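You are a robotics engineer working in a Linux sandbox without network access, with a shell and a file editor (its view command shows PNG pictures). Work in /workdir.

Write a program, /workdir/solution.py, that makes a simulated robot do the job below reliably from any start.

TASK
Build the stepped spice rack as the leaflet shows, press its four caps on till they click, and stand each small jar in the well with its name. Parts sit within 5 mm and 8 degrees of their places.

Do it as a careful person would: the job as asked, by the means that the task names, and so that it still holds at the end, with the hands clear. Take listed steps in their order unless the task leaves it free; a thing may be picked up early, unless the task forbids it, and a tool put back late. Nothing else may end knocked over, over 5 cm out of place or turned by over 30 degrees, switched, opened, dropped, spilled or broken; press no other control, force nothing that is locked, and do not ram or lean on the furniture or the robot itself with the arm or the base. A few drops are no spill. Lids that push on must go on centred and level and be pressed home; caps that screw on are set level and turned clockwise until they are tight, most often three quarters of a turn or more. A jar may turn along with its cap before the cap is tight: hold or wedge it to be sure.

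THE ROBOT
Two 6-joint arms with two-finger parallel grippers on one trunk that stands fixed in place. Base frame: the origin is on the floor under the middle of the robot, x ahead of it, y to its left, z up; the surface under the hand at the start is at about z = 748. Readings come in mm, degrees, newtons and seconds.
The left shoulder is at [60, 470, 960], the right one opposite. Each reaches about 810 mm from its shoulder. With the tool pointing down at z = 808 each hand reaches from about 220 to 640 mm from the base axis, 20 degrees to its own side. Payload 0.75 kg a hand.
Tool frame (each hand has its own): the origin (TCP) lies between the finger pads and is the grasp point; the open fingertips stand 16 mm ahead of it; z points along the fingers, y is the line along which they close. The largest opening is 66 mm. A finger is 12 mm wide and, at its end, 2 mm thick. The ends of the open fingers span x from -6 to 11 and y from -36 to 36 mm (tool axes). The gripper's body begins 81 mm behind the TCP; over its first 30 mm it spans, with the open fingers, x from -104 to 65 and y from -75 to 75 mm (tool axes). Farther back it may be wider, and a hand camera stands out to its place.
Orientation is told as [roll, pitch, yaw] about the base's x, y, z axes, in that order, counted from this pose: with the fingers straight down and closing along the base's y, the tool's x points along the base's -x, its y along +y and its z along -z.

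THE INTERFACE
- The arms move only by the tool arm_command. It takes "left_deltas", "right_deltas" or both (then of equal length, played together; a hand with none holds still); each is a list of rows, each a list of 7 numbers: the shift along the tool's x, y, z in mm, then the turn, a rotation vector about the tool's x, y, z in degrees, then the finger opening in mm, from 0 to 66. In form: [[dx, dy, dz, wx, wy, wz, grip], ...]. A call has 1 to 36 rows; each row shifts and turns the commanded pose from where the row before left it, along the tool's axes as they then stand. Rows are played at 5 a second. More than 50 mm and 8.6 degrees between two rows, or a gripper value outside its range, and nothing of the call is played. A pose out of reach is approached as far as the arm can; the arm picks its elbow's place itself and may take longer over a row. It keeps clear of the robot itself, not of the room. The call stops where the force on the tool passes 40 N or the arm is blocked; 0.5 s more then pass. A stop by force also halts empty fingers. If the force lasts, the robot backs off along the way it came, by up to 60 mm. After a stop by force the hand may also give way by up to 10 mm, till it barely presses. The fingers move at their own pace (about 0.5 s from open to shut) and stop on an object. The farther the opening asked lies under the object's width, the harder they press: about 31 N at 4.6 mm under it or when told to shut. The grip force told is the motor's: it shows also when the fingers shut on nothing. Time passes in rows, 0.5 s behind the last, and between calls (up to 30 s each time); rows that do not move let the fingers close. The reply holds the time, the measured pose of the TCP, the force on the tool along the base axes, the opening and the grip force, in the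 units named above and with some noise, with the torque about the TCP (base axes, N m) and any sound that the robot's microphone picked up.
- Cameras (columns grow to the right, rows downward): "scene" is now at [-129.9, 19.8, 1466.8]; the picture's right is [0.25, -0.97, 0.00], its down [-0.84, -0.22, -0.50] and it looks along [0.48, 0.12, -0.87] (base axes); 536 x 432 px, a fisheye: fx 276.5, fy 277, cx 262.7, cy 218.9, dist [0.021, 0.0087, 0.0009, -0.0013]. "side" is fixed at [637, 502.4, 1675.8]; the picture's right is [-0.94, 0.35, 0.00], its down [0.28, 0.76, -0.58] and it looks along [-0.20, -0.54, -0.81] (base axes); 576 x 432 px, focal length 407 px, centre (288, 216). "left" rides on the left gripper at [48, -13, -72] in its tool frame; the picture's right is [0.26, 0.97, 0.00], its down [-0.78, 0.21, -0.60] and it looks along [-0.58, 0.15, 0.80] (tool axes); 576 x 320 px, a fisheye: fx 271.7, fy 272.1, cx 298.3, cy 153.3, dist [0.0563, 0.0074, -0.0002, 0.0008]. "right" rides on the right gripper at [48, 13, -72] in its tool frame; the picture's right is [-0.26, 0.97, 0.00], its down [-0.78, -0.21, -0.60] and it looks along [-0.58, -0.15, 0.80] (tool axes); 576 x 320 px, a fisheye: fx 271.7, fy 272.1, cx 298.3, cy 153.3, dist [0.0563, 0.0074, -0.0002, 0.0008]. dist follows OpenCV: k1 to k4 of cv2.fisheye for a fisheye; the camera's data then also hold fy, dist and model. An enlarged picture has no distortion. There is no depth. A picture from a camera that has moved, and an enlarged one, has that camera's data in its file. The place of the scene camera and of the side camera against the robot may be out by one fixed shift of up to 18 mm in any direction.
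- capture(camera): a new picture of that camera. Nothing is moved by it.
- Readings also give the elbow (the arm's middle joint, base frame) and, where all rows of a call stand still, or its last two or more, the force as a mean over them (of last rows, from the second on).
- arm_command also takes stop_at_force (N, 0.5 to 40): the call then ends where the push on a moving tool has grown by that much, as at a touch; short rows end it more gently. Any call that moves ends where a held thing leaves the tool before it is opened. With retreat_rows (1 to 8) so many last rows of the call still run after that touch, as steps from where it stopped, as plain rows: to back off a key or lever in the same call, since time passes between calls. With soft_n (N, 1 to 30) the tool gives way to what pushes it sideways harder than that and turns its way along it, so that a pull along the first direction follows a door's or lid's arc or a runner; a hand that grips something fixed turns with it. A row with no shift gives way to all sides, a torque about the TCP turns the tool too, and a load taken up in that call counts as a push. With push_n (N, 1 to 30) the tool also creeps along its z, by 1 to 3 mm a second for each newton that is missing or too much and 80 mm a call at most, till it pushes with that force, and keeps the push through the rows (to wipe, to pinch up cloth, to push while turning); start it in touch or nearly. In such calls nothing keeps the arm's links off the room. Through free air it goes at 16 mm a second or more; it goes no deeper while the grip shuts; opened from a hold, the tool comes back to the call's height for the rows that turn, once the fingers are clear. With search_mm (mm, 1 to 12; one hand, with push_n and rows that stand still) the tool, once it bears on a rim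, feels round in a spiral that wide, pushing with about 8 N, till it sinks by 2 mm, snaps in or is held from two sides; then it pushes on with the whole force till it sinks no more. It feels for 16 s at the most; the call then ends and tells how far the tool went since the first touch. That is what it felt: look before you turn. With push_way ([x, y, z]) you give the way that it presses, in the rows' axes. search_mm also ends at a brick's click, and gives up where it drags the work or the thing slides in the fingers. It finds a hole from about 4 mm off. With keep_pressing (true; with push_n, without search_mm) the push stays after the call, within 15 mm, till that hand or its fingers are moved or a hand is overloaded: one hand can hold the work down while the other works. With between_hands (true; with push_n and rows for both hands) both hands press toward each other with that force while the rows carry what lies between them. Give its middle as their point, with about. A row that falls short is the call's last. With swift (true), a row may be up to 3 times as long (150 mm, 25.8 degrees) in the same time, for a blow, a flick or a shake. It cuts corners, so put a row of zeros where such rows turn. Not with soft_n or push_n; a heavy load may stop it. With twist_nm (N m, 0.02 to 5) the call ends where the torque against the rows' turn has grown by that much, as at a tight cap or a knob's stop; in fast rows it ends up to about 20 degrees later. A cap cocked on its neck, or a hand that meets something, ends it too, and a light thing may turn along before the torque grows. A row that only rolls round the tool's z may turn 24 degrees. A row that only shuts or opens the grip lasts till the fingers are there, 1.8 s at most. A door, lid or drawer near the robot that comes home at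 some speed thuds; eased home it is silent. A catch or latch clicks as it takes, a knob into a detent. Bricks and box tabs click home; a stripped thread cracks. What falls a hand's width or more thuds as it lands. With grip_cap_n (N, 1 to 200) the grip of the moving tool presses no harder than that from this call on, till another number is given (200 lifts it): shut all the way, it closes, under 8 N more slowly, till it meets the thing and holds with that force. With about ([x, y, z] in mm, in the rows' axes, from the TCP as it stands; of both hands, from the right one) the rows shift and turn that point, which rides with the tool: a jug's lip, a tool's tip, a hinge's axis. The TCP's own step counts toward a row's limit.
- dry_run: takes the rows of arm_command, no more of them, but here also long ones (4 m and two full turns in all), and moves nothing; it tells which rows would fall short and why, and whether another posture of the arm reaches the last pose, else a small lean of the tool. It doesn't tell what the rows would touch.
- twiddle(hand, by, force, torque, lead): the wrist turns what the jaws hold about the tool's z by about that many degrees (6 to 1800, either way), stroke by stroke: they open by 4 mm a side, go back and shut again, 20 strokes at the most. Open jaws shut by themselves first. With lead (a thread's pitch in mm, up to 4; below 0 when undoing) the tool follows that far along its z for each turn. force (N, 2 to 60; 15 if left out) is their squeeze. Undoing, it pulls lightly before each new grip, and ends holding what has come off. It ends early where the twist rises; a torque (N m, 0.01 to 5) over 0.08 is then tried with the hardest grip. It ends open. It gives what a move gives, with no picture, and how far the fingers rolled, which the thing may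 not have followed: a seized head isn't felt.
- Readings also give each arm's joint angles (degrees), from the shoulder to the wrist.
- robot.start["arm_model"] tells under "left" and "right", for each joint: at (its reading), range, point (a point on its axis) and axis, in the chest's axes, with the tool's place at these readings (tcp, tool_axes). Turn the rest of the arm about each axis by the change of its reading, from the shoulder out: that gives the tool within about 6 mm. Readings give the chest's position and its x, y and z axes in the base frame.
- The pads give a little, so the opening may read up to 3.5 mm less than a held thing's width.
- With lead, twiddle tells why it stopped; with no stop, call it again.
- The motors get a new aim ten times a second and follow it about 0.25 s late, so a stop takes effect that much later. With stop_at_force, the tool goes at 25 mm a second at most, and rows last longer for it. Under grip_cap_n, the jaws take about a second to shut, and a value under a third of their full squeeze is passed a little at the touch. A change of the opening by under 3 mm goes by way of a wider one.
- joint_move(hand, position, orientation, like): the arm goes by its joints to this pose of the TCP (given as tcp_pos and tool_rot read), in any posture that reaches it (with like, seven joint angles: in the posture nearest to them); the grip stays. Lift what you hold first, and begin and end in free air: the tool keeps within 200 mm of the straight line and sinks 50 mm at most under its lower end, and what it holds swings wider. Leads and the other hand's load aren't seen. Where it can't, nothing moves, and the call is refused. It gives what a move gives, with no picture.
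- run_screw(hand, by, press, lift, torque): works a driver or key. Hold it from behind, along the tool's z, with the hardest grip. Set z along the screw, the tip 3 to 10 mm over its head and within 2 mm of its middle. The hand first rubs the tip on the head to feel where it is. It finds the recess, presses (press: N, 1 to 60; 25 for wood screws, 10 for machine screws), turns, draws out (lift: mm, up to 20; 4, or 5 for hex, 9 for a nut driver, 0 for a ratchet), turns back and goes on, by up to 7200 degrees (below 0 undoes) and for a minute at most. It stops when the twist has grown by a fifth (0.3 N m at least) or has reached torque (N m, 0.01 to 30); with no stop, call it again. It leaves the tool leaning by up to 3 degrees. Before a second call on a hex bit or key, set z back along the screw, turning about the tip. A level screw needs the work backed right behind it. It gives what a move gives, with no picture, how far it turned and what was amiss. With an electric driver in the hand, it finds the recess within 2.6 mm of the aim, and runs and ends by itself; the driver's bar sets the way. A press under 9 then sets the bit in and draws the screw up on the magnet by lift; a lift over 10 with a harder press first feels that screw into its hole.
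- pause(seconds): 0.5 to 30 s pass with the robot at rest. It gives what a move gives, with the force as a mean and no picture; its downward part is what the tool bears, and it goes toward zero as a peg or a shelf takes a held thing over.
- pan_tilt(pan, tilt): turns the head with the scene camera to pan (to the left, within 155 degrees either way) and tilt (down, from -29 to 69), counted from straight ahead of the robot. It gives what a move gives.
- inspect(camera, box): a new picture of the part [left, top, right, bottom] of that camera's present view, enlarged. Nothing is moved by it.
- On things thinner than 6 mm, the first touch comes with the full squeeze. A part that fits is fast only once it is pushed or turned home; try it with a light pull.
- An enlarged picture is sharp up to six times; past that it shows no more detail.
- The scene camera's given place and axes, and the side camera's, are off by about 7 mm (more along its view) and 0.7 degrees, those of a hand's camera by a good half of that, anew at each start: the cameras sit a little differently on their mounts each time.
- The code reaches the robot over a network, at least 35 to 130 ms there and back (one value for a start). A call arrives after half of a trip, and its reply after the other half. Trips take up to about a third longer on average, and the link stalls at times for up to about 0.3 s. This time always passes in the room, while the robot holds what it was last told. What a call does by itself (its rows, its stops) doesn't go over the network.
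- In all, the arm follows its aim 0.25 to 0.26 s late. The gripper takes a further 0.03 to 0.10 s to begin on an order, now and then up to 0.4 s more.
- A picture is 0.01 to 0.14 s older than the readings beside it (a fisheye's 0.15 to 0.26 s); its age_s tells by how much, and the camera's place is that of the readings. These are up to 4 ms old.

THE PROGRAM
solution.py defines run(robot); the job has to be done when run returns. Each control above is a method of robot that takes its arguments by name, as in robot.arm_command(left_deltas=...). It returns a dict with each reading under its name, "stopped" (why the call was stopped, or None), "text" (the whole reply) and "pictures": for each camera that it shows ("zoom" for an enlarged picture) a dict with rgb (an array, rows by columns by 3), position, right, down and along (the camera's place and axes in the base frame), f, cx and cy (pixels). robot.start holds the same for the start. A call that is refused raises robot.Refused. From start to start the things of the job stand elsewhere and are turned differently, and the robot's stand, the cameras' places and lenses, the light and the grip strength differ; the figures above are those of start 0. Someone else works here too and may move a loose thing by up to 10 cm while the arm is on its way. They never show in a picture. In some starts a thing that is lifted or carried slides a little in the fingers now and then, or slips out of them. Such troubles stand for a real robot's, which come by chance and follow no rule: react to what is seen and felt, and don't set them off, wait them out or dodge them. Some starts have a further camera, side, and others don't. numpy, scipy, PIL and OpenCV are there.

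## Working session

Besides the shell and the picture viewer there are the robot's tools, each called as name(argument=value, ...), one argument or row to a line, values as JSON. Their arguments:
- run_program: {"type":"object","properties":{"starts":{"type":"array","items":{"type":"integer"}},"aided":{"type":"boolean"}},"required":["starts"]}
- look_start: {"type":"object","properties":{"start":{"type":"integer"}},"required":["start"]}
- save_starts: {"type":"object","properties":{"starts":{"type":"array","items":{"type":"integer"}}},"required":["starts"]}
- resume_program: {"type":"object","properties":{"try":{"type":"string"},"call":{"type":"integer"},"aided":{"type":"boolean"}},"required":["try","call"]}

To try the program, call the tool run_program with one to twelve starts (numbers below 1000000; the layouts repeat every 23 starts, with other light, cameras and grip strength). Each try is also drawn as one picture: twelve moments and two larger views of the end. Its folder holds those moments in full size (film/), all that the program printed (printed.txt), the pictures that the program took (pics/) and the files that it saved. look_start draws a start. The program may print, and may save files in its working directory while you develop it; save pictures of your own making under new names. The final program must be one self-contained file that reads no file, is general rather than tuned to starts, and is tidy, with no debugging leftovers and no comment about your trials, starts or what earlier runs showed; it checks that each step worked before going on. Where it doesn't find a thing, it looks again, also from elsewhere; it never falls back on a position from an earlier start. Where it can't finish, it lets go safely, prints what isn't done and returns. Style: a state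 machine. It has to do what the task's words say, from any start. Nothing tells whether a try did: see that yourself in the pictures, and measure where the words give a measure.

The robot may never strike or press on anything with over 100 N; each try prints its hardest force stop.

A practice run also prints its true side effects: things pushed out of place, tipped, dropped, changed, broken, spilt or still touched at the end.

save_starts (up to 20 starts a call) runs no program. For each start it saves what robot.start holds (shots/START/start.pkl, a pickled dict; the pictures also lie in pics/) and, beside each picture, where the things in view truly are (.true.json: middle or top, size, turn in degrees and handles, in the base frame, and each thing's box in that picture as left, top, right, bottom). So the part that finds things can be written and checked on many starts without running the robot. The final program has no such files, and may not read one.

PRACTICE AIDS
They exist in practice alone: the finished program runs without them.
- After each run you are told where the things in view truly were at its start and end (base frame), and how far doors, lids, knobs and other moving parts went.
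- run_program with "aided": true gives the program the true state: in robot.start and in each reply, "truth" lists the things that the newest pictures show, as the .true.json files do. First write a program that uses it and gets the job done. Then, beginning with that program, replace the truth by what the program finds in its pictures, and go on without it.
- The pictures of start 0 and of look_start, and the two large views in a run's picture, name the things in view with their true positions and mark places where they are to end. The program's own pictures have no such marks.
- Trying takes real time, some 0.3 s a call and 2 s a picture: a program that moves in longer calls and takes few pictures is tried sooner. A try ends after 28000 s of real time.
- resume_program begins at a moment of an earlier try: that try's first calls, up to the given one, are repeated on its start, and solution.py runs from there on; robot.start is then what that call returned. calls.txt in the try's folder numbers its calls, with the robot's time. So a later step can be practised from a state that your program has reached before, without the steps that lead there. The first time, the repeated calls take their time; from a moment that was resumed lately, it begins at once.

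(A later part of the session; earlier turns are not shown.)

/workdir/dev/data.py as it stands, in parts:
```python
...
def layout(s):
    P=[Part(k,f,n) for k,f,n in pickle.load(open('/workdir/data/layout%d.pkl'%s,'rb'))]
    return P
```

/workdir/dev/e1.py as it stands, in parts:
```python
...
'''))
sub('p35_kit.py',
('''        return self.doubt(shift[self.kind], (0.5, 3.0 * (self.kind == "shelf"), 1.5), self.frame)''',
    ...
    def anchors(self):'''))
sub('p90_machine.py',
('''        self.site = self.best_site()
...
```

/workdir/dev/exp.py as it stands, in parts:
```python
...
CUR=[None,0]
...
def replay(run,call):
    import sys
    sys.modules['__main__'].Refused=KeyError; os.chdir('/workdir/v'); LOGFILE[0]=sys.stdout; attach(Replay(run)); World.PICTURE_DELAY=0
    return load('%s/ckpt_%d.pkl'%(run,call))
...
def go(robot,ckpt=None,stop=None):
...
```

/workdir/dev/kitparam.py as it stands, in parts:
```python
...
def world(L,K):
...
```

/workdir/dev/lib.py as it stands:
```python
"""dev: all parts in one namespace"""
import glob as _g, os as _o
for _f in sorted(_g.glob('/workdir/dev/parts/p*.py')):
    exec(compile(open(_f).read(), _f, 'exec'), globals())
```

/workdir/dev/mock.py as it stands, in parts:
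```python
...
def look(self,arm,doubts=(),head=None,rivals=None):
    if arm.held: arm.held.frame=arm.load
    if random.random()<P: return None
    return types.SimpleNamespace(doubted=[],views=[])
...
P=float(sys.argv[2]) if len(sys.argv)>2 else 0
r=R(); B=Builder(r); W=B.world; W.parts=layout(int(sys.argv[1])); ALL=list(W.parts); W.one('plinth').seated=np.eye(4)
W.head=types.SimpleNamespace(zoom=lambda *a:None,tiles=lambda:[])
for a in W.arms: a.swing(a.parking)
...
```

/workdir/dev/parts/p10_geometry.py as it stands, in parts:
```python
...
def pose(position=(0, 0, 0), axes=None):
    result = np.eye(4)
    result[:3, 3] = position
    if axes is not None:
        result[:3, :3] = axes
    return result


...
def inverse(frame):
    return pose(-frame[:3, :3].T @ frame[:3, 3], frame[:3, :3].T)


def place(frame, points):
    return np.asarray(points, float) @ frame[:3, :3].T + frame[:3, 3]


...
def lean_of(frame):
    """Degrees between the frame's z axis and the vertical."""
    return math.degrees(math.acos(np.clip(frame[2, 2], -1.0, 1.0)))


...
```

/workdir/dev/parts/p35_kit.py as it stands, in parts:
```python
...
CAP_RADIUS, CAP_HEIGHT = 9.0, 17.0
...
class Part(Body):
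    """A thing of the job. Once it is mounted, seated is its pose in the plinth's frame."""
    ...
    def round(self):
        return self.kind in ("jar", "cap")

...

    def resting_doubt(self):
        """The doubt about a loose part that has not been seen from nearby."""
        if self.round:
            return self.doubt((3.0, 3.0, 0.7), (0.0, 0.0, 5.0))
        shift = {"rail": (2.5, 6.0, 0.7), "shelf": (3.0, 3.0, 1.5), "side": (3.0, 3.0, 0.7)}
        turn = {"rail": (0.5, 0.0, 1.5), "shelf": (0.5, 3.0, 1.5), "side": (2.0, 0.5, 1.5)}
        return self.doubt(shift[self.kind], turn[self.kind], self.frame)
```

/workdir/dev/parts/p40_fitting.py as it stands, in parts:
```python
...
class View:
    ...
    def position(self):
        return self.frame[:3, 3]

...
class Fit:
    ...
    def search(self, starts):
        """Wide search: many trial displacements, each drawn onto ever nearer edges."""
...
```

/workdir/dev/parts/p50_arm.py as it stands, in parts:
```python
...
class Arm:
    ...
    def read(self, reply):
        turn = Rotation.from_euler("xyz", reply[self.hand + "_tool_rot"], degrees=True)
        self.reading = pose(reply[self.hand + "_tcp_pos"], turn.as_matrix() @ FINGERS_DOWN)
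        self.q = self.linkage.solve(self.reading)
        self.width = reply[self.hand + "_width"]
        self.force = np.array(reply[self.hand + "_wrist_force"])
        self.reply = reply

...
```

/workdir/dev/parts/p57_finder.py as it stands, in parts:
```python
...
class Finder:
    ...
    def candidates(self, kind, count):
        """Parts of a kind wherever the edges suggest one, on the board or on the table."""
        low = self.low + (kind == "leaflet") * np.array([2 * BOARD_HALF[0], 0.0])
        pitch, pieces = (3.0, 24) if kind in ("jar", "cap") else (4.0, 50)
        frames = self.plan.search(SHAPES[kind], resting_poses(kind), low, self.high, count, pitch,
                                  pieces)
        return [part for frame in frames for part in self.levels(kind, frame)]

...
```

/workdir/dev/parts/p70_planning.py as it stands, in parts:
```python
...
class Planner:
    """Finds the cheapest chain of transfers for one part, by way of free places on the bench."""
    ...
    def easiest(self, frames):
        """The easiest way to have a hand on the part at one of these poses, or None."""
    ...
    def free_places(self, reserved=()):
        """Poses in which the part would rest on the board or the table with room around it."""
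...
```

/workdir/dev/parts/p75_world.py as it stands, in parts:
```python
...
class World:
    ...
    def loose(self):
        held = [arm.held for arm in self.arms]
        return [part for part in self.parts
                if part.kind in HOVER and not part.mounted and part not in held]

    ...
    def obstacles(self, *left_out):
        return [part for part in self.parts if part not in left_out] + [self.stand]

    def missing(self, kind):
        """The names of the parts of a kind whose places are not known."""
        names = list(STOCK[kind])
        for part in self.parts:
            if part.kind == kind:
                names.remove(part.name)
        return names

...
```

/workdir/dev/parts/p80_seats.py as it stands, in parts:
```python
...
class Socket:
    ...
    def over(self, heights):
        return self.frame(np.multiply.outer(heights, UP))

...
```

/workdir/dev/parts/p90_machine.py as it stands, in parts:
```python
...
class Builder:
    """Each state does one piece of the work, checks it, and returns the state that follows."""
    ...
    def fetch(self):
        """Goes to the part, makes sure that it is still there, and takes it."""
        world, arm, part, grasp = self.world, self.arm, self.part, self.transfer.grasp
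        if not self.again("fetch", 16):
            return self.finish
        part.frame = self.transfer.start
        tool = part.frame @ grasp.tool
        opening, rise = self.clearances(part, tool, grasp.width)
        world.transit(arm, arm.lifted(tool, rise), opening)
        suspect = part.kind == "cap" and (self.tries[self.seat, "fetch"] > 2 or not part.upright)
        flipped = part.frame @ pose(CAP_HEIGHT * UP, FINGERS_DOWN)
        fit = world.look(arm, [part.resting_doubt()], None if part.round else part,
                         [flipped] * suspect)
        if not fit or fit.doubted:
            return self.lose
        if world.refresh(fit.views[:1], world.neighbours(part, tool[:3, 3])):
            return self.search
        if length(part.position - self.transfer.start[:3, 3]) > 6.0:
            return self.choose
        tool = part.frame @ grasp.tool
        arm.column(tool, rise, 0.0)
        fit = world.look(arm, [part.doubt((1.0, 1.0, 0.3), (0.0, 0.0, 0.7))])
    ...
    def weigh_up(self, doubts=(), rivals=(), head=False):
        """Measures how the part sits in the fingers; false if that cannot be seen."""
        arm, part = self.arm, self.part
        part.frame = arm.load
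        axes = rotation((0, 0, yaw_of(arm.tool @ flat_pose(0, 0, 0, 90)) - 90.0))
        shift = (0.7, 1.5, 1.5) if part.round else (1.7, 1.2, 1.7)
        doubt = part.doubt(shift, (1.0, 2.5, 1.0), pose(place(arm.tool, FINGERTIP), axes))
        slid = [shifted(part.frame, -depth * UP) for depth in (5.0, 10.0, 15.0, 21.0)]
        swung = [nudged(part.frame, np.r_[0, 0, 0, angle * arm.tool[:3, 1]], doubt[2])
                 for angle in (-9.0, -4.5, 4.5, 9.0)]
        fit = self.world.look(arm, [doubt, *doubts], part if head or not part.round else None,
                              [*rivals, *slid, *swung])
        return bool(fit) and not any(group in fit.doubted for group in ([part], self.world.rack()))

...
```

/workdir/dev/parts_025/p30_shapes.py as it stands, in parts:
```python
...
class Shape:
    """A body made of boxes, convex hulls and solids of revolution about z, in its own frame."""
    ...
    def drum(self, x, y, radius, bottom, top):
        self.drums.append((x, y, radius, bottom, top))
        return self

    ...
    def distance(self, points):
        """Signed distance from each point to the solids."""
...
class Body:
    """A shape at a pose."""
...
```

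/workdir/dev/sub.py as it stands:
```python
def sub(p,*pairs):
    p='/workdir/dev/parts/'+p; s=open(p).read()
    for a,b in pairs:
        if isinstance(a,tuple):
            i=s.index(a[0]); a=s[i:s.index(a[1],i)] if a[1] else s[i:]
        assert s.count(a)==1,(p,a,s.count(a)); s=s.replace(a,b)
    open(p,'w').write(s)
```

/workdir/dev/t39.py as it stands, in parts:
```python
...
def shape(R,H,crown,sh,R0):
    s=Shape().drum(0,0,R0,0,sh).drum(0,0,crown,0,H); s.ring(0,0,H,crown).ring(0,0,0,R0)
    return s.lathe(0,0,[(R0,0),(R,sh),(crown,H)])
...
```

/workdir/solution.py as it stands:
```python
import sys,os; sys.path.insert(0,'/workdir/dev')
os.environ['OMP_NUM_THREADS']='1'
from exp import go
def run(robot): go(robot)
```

```bash
cd /workdir/dev; python - <<'E'
s=open('mock.py').read()
s=s.replace("ALL=list(W.parts);","""W.parts=[p for p in W.parts if p.kind!='cap' or p.upright]
while W.missing('cap'):
    c=Part('cap',np.eye(4)); F=[f for f in Planner(W.arms,c,W.obstacles()+[Body(Shape().box((-140,-200,0),(140,200,20)),W.one('plinth').frame)]).free_places([Body(Shape().drum(0,0,50,0,30),p.frame) for p in W.loose()]) if f[0,3]<600]
    c.frame=F[len(F)*len(W.missing('cap'))//5]; W.parts.append(c)
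ALL=list(W.parts);""").replace("W.parts=layout(int(sys.argv[1])); W.parts","W.parts=layout(int(sys.argv[1]))\nW.parts")
open('mock.py','w').write(s)
E
cat > allmock.sh <<'E'
cd /workdir/dev
(for l in 19 14 12 0 2 3 5 7 8 9 10 11; do echo -n "$l: "; python mock.py $l $1 2>&1 | tail -3 | tr '\n' ' '; echo; done > /tmp/a.txt) & (for l in 16 15 21 22 1 4 6 13 17 18 20; do echo -n "$l: "; python mock.py $l $1 2>&1 | tail -3| tr '\n' ' '; echo; done > /tmp/b.txt); wait; cat /tmp/a.txt /tmp/b.txt | sed 's/The rack is built and filled./ok/' | cut -c1-150 | tr '\n' '|'
E
time bash allmock.sh; echo; for l in $(seq 0 22); do echo -n "$l "; grep -hE '^site' /tmp/mock$l.txt | tr '\n' ' '; grep -c DRAW /tmp/mock$l.txt | tr '\n' ' '; grep -c ^STEP /tmp/mock$l.txt; done
```

```text
Still running in the background as job /tmp/bash_jobs.1000/67b37d069423 (pid 5212).
```

```bash
cd /workdir/dev; cat > build.py <<'E'
"""parts -> /workdir/solution.py (or the path given), without the development lines"""
import ast,glob,re,sys
HEAD='''"""Builds the stepped spice rack as its leaflet shows, and stands each jar in its well.

The head camera finds the parts, and the hand cameras measure each part and its seat from close by,
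calibrating the arms as they go. A planner picks the hand, the hold and any hand-over. The state
machine at the end of the file fetches, mounts and checks one part after another.
"""

'''
text='\n\n'.join(open(f).read().strip('\n')+'\n' for f in sorted(glob.glob('/workdir/dev/parts/p*.py')))
text=''.join(l for l in text.splitlines(True) if not l.rstrip().endswith('# DEV'))
lines=text.split('\n'); drop=set()
for node in ast.walk(ast.parse(text)):
    if isinstance(node,ast.Expr) and isinstance(node.value,ast.Call) and getattr(node.value.func,'id','')=='log':
        drop|=set(range(node.lineno-1,node.end_lineno))
text='\n'.join(l for i,l in enumerate(lines) if i not in drop)
text=re.sub(r'\n{4,}','\n\n\n',text); text=re.sub(r'\n\n\n(    )',r'\n\n\1',text)
text=HEAD+text
ast.parse(text); assert not re.search(r'(?<![\w.])log\(',text) and 'DEV' not in text
out=sys.argv[1] if len(sys.argv)>1 else '/workdir/solution.py'
open(out,'w').write(text)
print(out,text.count('\n'),'lines; long:',[i+1 for i,l in enumerate(text.split('\n')) if len(l)>100])
E
python build.py /tmp/sol.py; python -m pyflakes /tmp/sol.py 2>&1 | head -5; cp /workdir/solution.py stub.py
```

```text
/tmp/sol.py 2736 lines; long: [486, 737, 867, 1046, 1190, 1195, 1207, 1324, 1449, 1563, 1582, 1602, 1673, 1715, 1745, 1790, 1943, 2178, 2227, 2243, 2246, 2260, 2414, 2452, 2464, 2484, 2622]
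python3.13: No module named pyflakes
```

```bash
cat /tmp/bash_jobs.1000/67b37d069423/stdout
```

```text
19: Not done: right cap of the dark shelf, rail, rose jar, sumac jar, curry jar, poppy jar, cinnamon jar, pepper jar, turmeric jar, dill jar, paprika |14: Not done: right cap of the dark shelf, rail, rose jar, sumac jar, curry jar, poppy jar, cinnamon jar, pepper jar, turmeric jar, dill jar, paprika |12: Not done: left cap of the light shelf, right cap of the light shelf, left cap of the dark shelf, right cap of the dark shelf, rail, rose jar, suma|0: ok 253 |2: ok 271 |3: ok 264 |5: ok 271 |7: ok 234 |8: ok 262 |9: ok 252 |10: Not done: right cap of the dark shelf, rail, rose jar, sumac jar, curry jar, poppy jar, cinnamon jar, pepper jar, turmeric jar, dill jar, paprika |11: ok 278 |16: ok 310 |15: ok 274 |21: ok 263 |22: ok 282 |1: ok 272 |4: ok 259 |6: ok 267 |13: ok 253 |17: ok 230 |18: ok 266 |20: ok 241 |
0 site [550. -60. 760.] {0.0: 13, 20.0: 13, 30.0: 13, 41.0: 12} 1 21
1 site [514.  78. 760.] {0.0: 6, 20.0: 10, 30.0: 10, 41.0: 9} 0 24
2 site [550.  40. 760.] {0.0: 14, 20.0: 15, 30.0: 14, 41.0: 12} 1 22
3 site [553. -26. 760.] {0.0: 15, 20.0: 16, 30.0: 14, 41.0: 13} 1 22
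4 site [500.  90. 760.] {0.0: 5, 20.0: 9, 30.0: 9, 41.0: 9} 0 23
5 site [550.  40. 760.] {0.0: 14, 20.0: 15, 30.0: 14, 41.0: 12} 1 23
6 site [500.  90. 760.] {0.0: 5, 20.0: 9, 30.0: 9, 41.0: 9} 0 24
7 site [550. -60. 760.] {0.0: 13, 20.0: 13, 30.0: 13, 41.0: 12} 1 19
8 site [550.  40. 760.] {0.0: 14, 20.0: 15, 30.0: 14, 41.0: 12} 1 22
9 site [551.  -6. 760.] {0.0: 21, 20.0: 17, 30.0: 16, 41.0: 15} 1 21
10 site [543. -62. 760.] {0.0: 11, 20.0: 13, 30.0: 12, 41.0: 12} 0 7
11 site [544.  90. 760.] {0.0: 9, 20.0: 11, 30.0: 11, 41.0: 11} 0 25
12 site [618.  96. 760.] {0.0: 254, 20.0: 223, 30.0: 193, 41.0: 186} 1 5
13 site [500. -10. 760.] {0.0: 7, 20.0: 10, 30.0: 10, 41.0: 10} 0 22
14 site [591.  95. 760.] {0.0: 54, 20.0: 21, 30.0: 18, 41.0: 16} 1 11
15 site [490.  99. 760.] {0.0: 48, 20.0: 15, 30.0: 14} 1 23
16 site [600.  40. 760.] {0.0: 93, 20.0: 62, 30.0: 32, 41.0: 23} 1 26
17 site [505.  -2. 760.] {0.0: 8, 20.0: 11, 30.0: 11, 41.0: 11} 0 20
18 site [500.  90. 760.] {0.0: 5, 20.0: 9, 30.0: 9, 41.0: 9} 0 23
19 site [606.  76. 760.] {0.0: 65, 20.0: 62, 30.0: 58, 41.0: 25} 1 10
20 site [500. -10. 760.] {0.0: 7, 20.0: 10, 30.0: 10, 41.0: 10} 0 21
21 site [552.  37. 760.] {0.0: 15, 20.0: 15, 30.0: 14, 41.0: 13} 1 22
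22 site [550.  40. 760.] {0.0: 14, 20.0: 15, 30.0: 14, 41.0: 12} 1 23
```

```bash
cd /workdir/dev; cat >> mock.py <<'E'
if B.seat and B.candidates()+[p for p in ALL if p.name==B.seat.name and not p.mounted]:
    for p in [p for p in ALL if p.name==B.seat.name and not p.mounted]:
        pl=Planner(W.arms,p,W.obstacles(p)); a=pl.easiest([p.frame]); b=pl.easiest([B.goal])
        print('left:',p.name,p.position.round(),round(lean_of(p.frame)),'pick',a and round(a.cost,1),'put',b and round(b.cost,1),[(o.name,round(float(o.shape.distance(place(inverse(o.frame),[p.middle]))[0]))) for o in W.obstacles(p) if o.shape.distance(place(inverse(o.frame),[p.middle]))[0]<60 and o.kind!='board'])
E
(python mock.py 19 | tail -1 | cut -c1-200; python mock.py 10 | tail -1| cut -c1-200) & (python mock.py 14 | tail -1| cut -c1-200;  python mock.py 12 | tail -1| cut -c1-200); wait; grep -E 'ASIDE|make_way' /tmp/mock{19,14,10}.txt | uniq -c
```

```text
left: cap [ 355. -322.  748.] 0 pick None put 0.8 []
left: cap [ 556. -336.  748.] 0 pick None put 0.9 [('dill', 55), ('poppy', 55), ('curry', 60), ('sumac', 45)]
left: cap [ 318. -336.  748.] 0 pick None put 0.4 [('salt', 53)]
left: cap [ 595. -130.  760.] 0 pick 1.2 put None []
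      9 /tmp/mock19.txt:[make_way]
      9 /tmp/mock14.txt:[make_way]
      9 /tmp/mock10.txt:[make_way]
```

```bash
cd /workdir/dev; cat > t31.py <<'E'
from exp import *
import sys
run,first,last=sys.argv[1],int(sys.argv[2]),int(sys.argv[3])
B,name=replay(run,first); B.sited=True; Planner.CARE=1.0
def cp(self,state):
    log('[%s %d cpu %.1f]'%(state.__name__,CUR[1],time.process_time()))
    if CUR[1]>=last: raise SystemExit
Builder.checkpoint=cp
if len(sys.argv)>4: exec(sys.argv[4])
try: B.run(getattr(B,name))
except (SystemExit,AssertionError) as e: print('end',e)
E
grep -nE '^\[choose|^STEP rail' ../runs/025_start13/log.txt | grep -B1 'STEP rail' | cut -c1-60 | tr '\n' ' '; grep -nE '^\[choose|^STEP rail' ../runs/025_start51/log.txt | grep -B1 'STEP rail' | head -4| cut -c1-60 | tr '\n' ' '; echo; python t31.py 025_start13 311 338 2>&1 | cut -c1-130 | tail -22
```

```text
251:[choose call 262 t 540 cpu 225 real 1668] 252:STEP rail cost 7.5 [('left', 565.0, 4.0)] grasp [-0. 87. 345:[choose call 312 t 739 cpu 361 real 2268] 346:STEP rail cost 7.5 [('left', 566.0, 5.0)] grasp [-0. 87. 421:[choose call 361 t 888 cpu 454 real 2778] 422:STEP rail cost 7.6 [('left', 567.0, 4.0)] grasp [-0. 87. 512:[choose call 420 t 1066 cpu 565 real 3396] 513:STEP rail cost 7.6 [('left', 567.0, 4.0)] grasp [-0. 87. 614:[choose call 481 t 1260 cpu 675 real 3942] 615:STEP rail cost 7.1 [('right', 567.0, 4.0)] grasp [-0. 87 285:[choose call 307 t 624 cpu 403 real 2068] 286:STEP rail cost 8.4 [('left', 614.0, 52.0)] grasp [ -0. 1 310:[choose call 329 t 680 cpu 428 real 2212] 311:STEP rail cost 8.3 [('left', 614.0, 52.0)] grasp [-0. 90 
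Traceback (most recent call last):
  File "/workdir/dev/t31.py", line 4, in <module>
    B,name=replay(run,first); B.sited=True; Planner.CARE=1.0
           ~~~~~~^^^^^^^^^^^
  File "/workdir/dev/exp.py", line 44, in replay
    return load('%s/ckpt_%d.pkl'%(run,call))
  File "/workdir/dev/exp.py", line 62, in load
    X,CUR[1],N[0]=pickle.load(open('/workdir/runs/'+path,'rb'))
                              ~~~~^^^^^^^^^^^^^^^^^^^^^^^^^^^^
FileNotFoundError: [Errno 2] No such file or directory: '/workdir/runs/025_start13/ckpt_311.pkl'
```

```bash
cd /workdir/dev; python t31.py 025_start13 312 348 2>&1 | cut -c1-110 | tail -24 > /tmp/a.txt & python t31.py 025_start51 307 326 2>&1 | cut -c1-110 | tail -14; wait; cat /tmp/a.txt
```

```text
STEP rail cost 8.4 [('left', 614.0, 52.0)] grasp [ -0. 107.  23.] tilt 40
[fetch 307 cpu 1.2]
   look 73 sup 0.87 506 | rail 0.85 88 w0.84 (0.7 0.4 -1.2 0 -0.2 0) | cam (0.8 -0.8 -1.0 -0.3 0 -0.2)
   look 74 sup 0.64 92 | rail 0.62 37 w0.55 (0.1 1.0 -0.2 0 0 0.1) | cam (-1.0 0.7 0.2 0 0.1 0.1)
  before closing [ 1.26 -0.08 -1.   -0.25 -0.1  -0.32]
  width 9.6
[carry 315 cpu 3.2]
[insert 316 cpu 4.9]
      own 0.62 0.41 48 w0.23
      rival 1.23 0.89 107 w0.69 [-2.9, -0.6, -7.8, 4.0, 2.4, -1.2]
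      rival 1.19 0.89 106 w0.61 [-3.2, -0.6, -7.5, 3.9, 2.3, -1.3]
      rival 1.19 0.89 107 w0.62 [-3.1, -0.6, -7.6, 4.0, 2.4, -1.2]
   look 75 sup 0.92 760 | rail 0.94 110 w0.79 (-0.1 0.1 0.2 -0.3 -0.4 -0.2) | plinth 0.93 586 w0.89 (0 -0.1 0 
end (319, 'arm_command', 'joint_move')
[choose 312 cpu 0.9]
STEP rail cost 7.5 [('left', 566.0, 5.0)] grasp [-0. 87. 23.] tilt 40
[fetch 312 cpu 1.1]
   look 78 sup 0.88 798 | rail 0.88 132 w0.48 (-0.1 -1.4 -2.0 1.0 0 0) | cam (-0.9 -0.1 0.2 0 0 0.1)
   look 79 sup 0.81 126 | rail 0.72 39 w0.57 (-0.5 0.1 -0.2 0 0 0) | cam (-0.9 0.1 -0.2 0 0.1 0.2)
  before closing [ 1.08 -0.46 -0.76  0.22 -0.04 -0.33]
  width 9.3
[carry 319 cpu 3.4]
[insert 320 cpu 3.9]
      own 1.09 0.88 73 w0.25
      rival 1.01 0.89 74 w0.25 [0.1, 0.1, -0.1, 0.0, 0.1, 0.0]
      rival 1.01 0.89 74 w0.25 [-0.4, 0.1, 0.3, -0.1, -0.1, -0.2]
      rival 0.99 0.88 73 w0.25 [0.1, -0.2, -0.0, 0.0, -0.1, 0.0]
   look 80 sup 0.91 766 | rail 0.88 73 w0.25 (0.7 -1.1 1.6 0.8 -1.6 0.2) | plinth 0.93 597 w0.89 (0.1 0.2 0 0 
  hover miss 1 [[-1.3, -0.6, 1.9], [-0.7, -0.5, -4.0]]
end (324, 'joint_move', 'arm_command')
```

```bash
cd /workdir/dev; python - <<'E'
import cv2
i=cv2.imread('/workdir/v/fit080.jpg'); print(i.shape)
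a=cv2.resize(i[:320,:576],None,fx=1.6,fy=1.6,interpolation=cv2.INTER_CUBIC); b=cv2.resize(i[130:330,576:],None,fx=921/536,fy=921/536,interpolation=cv2.INTER_CUBIC)
import numpy as np
cv2.imwrite('/workdir/v/m.jpg',np.vstack([a[:,:920],b[:,:920]]))
E
```

```text
(536, 1112, 3)
```

View /workdir/v/m.jpg

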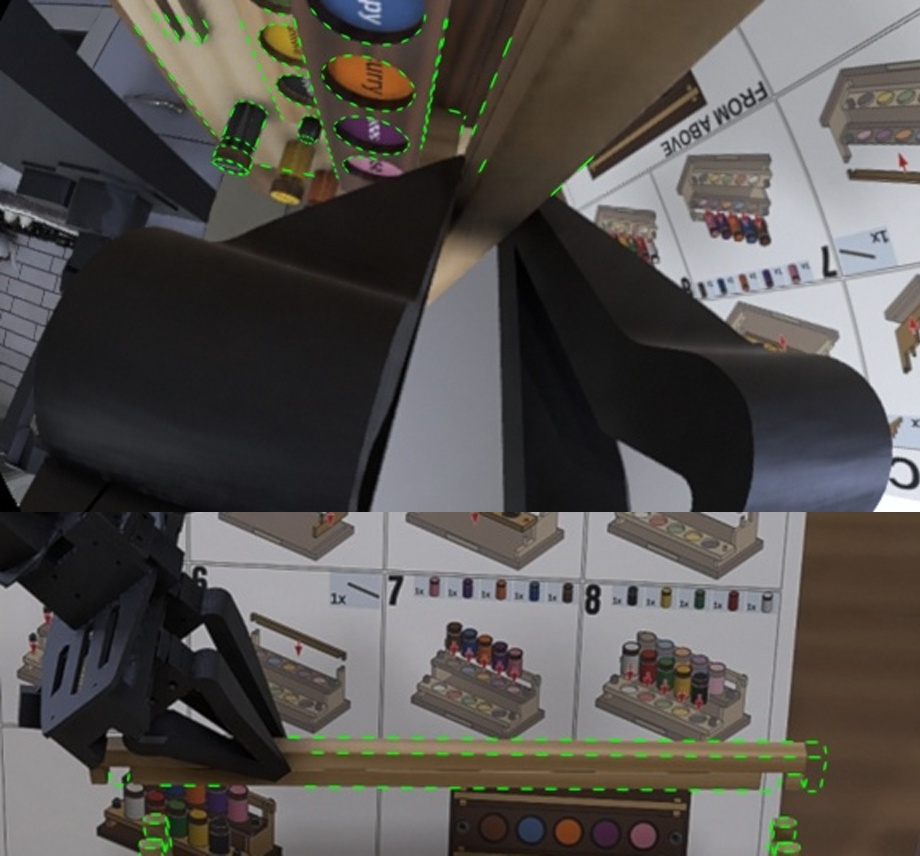

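```bash
cd /workdir/dev; python - <<'E'
from sub import sub
sub('p90_machine.py',
('''        fit = self.world.look(arm, [doubt, *doubts], part if head or not part.round else None,
                              [*rivals, *slid, *swung])
''','''        fit = self.world.look(arm, [doubt, *doubts], part if head or not part.round else None,
                              [*rivals, *slid, *swung, *part.lookalikes()])
'''),
('''        suspect = part.kind == "cap" and (self.tries[self.seat, "fetch"] > 2 or not part.upright)
        flipped = part.frame @ pose(CAP_HEIGHT * UP, FINGERS_DOWN)
        fit = world.look(arm, [part.resting_doubt()], None if part.round else part,
                         [flipped] * suspect)
''','''        rivals = part.lookalikes(self.tries[self.seat, "fetch"] > 2 or not part.upright)
        fit = world.look(arm, [part.resting_doubt()], None if part.round else part, rivals)
'''))
sub('p35_kit.py',('''    def resting_doubt(self):''','''    def lookalikes(self, fallen=False):
        """Poses that look much like the present one: a rail moved lengthwise, a cap turned over."""
        if self.kind == "rail":
            return [self.frame @ pose((0, way, 0)) for way in (-8.0, -4.0, 4.0, 8.0)]
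        return [self.frame @ pose(CAP_HEIGHT * UP, FINGERS_DOWN)] * (self.kind == "cap" and fallen)

    def resting_doubt(self):'''))
E
python t31.py 025_start13 312 348 2>&1 | cut -c1-110 | tail -17 > /tmp/a.txt & python t31.py 025_start13 262 281 2>&1 | cut -c1-110 | tail -18; wait; cat /tmp/a.txt
```

```text
      rival 1.20 0.84 85 w0.73 [-0.3, 0.0, 0.0, -0.0, -0.1, -0.0]
   look 67 sup 0.84 442 | rail 0.84 87 w0.74 (0.6 0.1 -1.3 0 -0.3 -0.2) | cam (0.4 -0.3 0.1 0 0.1 0.1)
   look 68 sup 0.82 55 | rail 0.86 32 w0.81 (0.1 0.7 -0.2 0 0 -0.2) | cam (0.3 0.7 -0.8 0 -0.2 0)
  before closing [ 0.48  0.62  1.41 -0.36 -0.22 -0.56]
  width 9.1
[carry 270 cpu 2.9]
[insert 271 cpu 4.3]
      own 1.44 0.94 77 w0.83
      rival 1.32 0.92 77 w0.83 [-0.2, -0.3, 0.5, 0.8, -0.6, 0.8]
      rival 1.34 0.94 77 w0.83 [-0.2, 0.0, 0.2, -0.1, -0.1, -0.1]
      rival 1.34 0.94 77 w0.83 [0.2, -0.1, -0.1, 0.1, -0.0, 0.1]
      rival 1.36 0.95 78 w0.83 [-0.2, 0.1, 0.2, -0.1, -0.1, -0.1]
   look 69 sup 0.91 772 | rail 0.94 77 w0.83 (0.8 0.3 1.3 0.8 -1.0 0.3) | plinth 0.93 596 w0.89 (0.4 0.6 0 0 0
  hover miss 1 [[-0.8, -0.9, 2.0], [-1.7, -0.9, -2.6]]
  hover miss 1 [[0.3, 1.1, 1.6], [1.2, 1.1, -3.0]]
  hover miss 1 [[-0.9, -0.2, 1.1], [0.1, -0.2, -3.6]]
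  felt [[1.7, -2.4, 17.5], [2.6, -1.9, 21.9]]
end (278, 'arm_command', 'capture')
[choose 312 cpu 0.9]
STEP rail cost 7.5 [('left', 566.0, 5.0)] grasp [-0. 87. 23.] tilt 40
[fetch 312 cpu 1.1]
      own 1.22 0.88 132 w0.48
      rival 1.12 0.87 132 w0.51 [-0.0, -4.0, 0.0, -0.0, -0.0, -0.0]
      rival 1.32 0.93 140 w0.78 [0.1, 7.3, -0.1, 0.0, 0.0, 0.0]
      rival 1.30 0.92 139 w0.76 [0.0, 7.4, -0.1, 0.0, 0.0, 0.0]
      rival 1.29 0.92 138 w0.76 [0.0, 7.4, -0.1, 0.0, -0.0, 0.0]
   look 78 sup 0.88 808 | rail 0.93 141 w0.84 (0.2 0 -0.3 0.2 0 0.1) | cam (-0.9 -0.2 0.2 0 0 0.1)
[choose 315 cpu 3.9]
STEP rail cost 7.5 [('left', 566.0, 5.0)] grasp [-0. 87. 23.] tilt 40
[fetch 315 cpu 4.0]
end (318, 'arm_command', 'inspect')
```

```bash
cd /workdir; ls; cat solution.py; wc -l dev/parts/*.py
```

```text
data
dev
pics
runs
shots
solution.py
start0
v
import sys,os; sys.path.insert(0,'/workdir/dev')
os.environ['OMP_NUM_THREADS']='1'
from exp import go
def run(robot): go(robot)
   101 dev/parts/p10_geometry.py
    94 dev/parts/p20_kinematics.py
   159 dev/parts/p30_shapes.py
   158 dev/parts/p35_kit.py
   300 dev/parts/p40_fitting.py
    43 dev/parts/p45_gripper.py
   291 dev/parts/p50_arm.py
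    97 dev/parts/p55_plan.py
   254 dev/parts/p57_finder.py
   263 dev/parts/p70_planning.py
   341 dev/parts/p75_world.py
   186 dev/parts/p80_seats.py
   480 dev/parts/p90_machine.py
  2767 total
```

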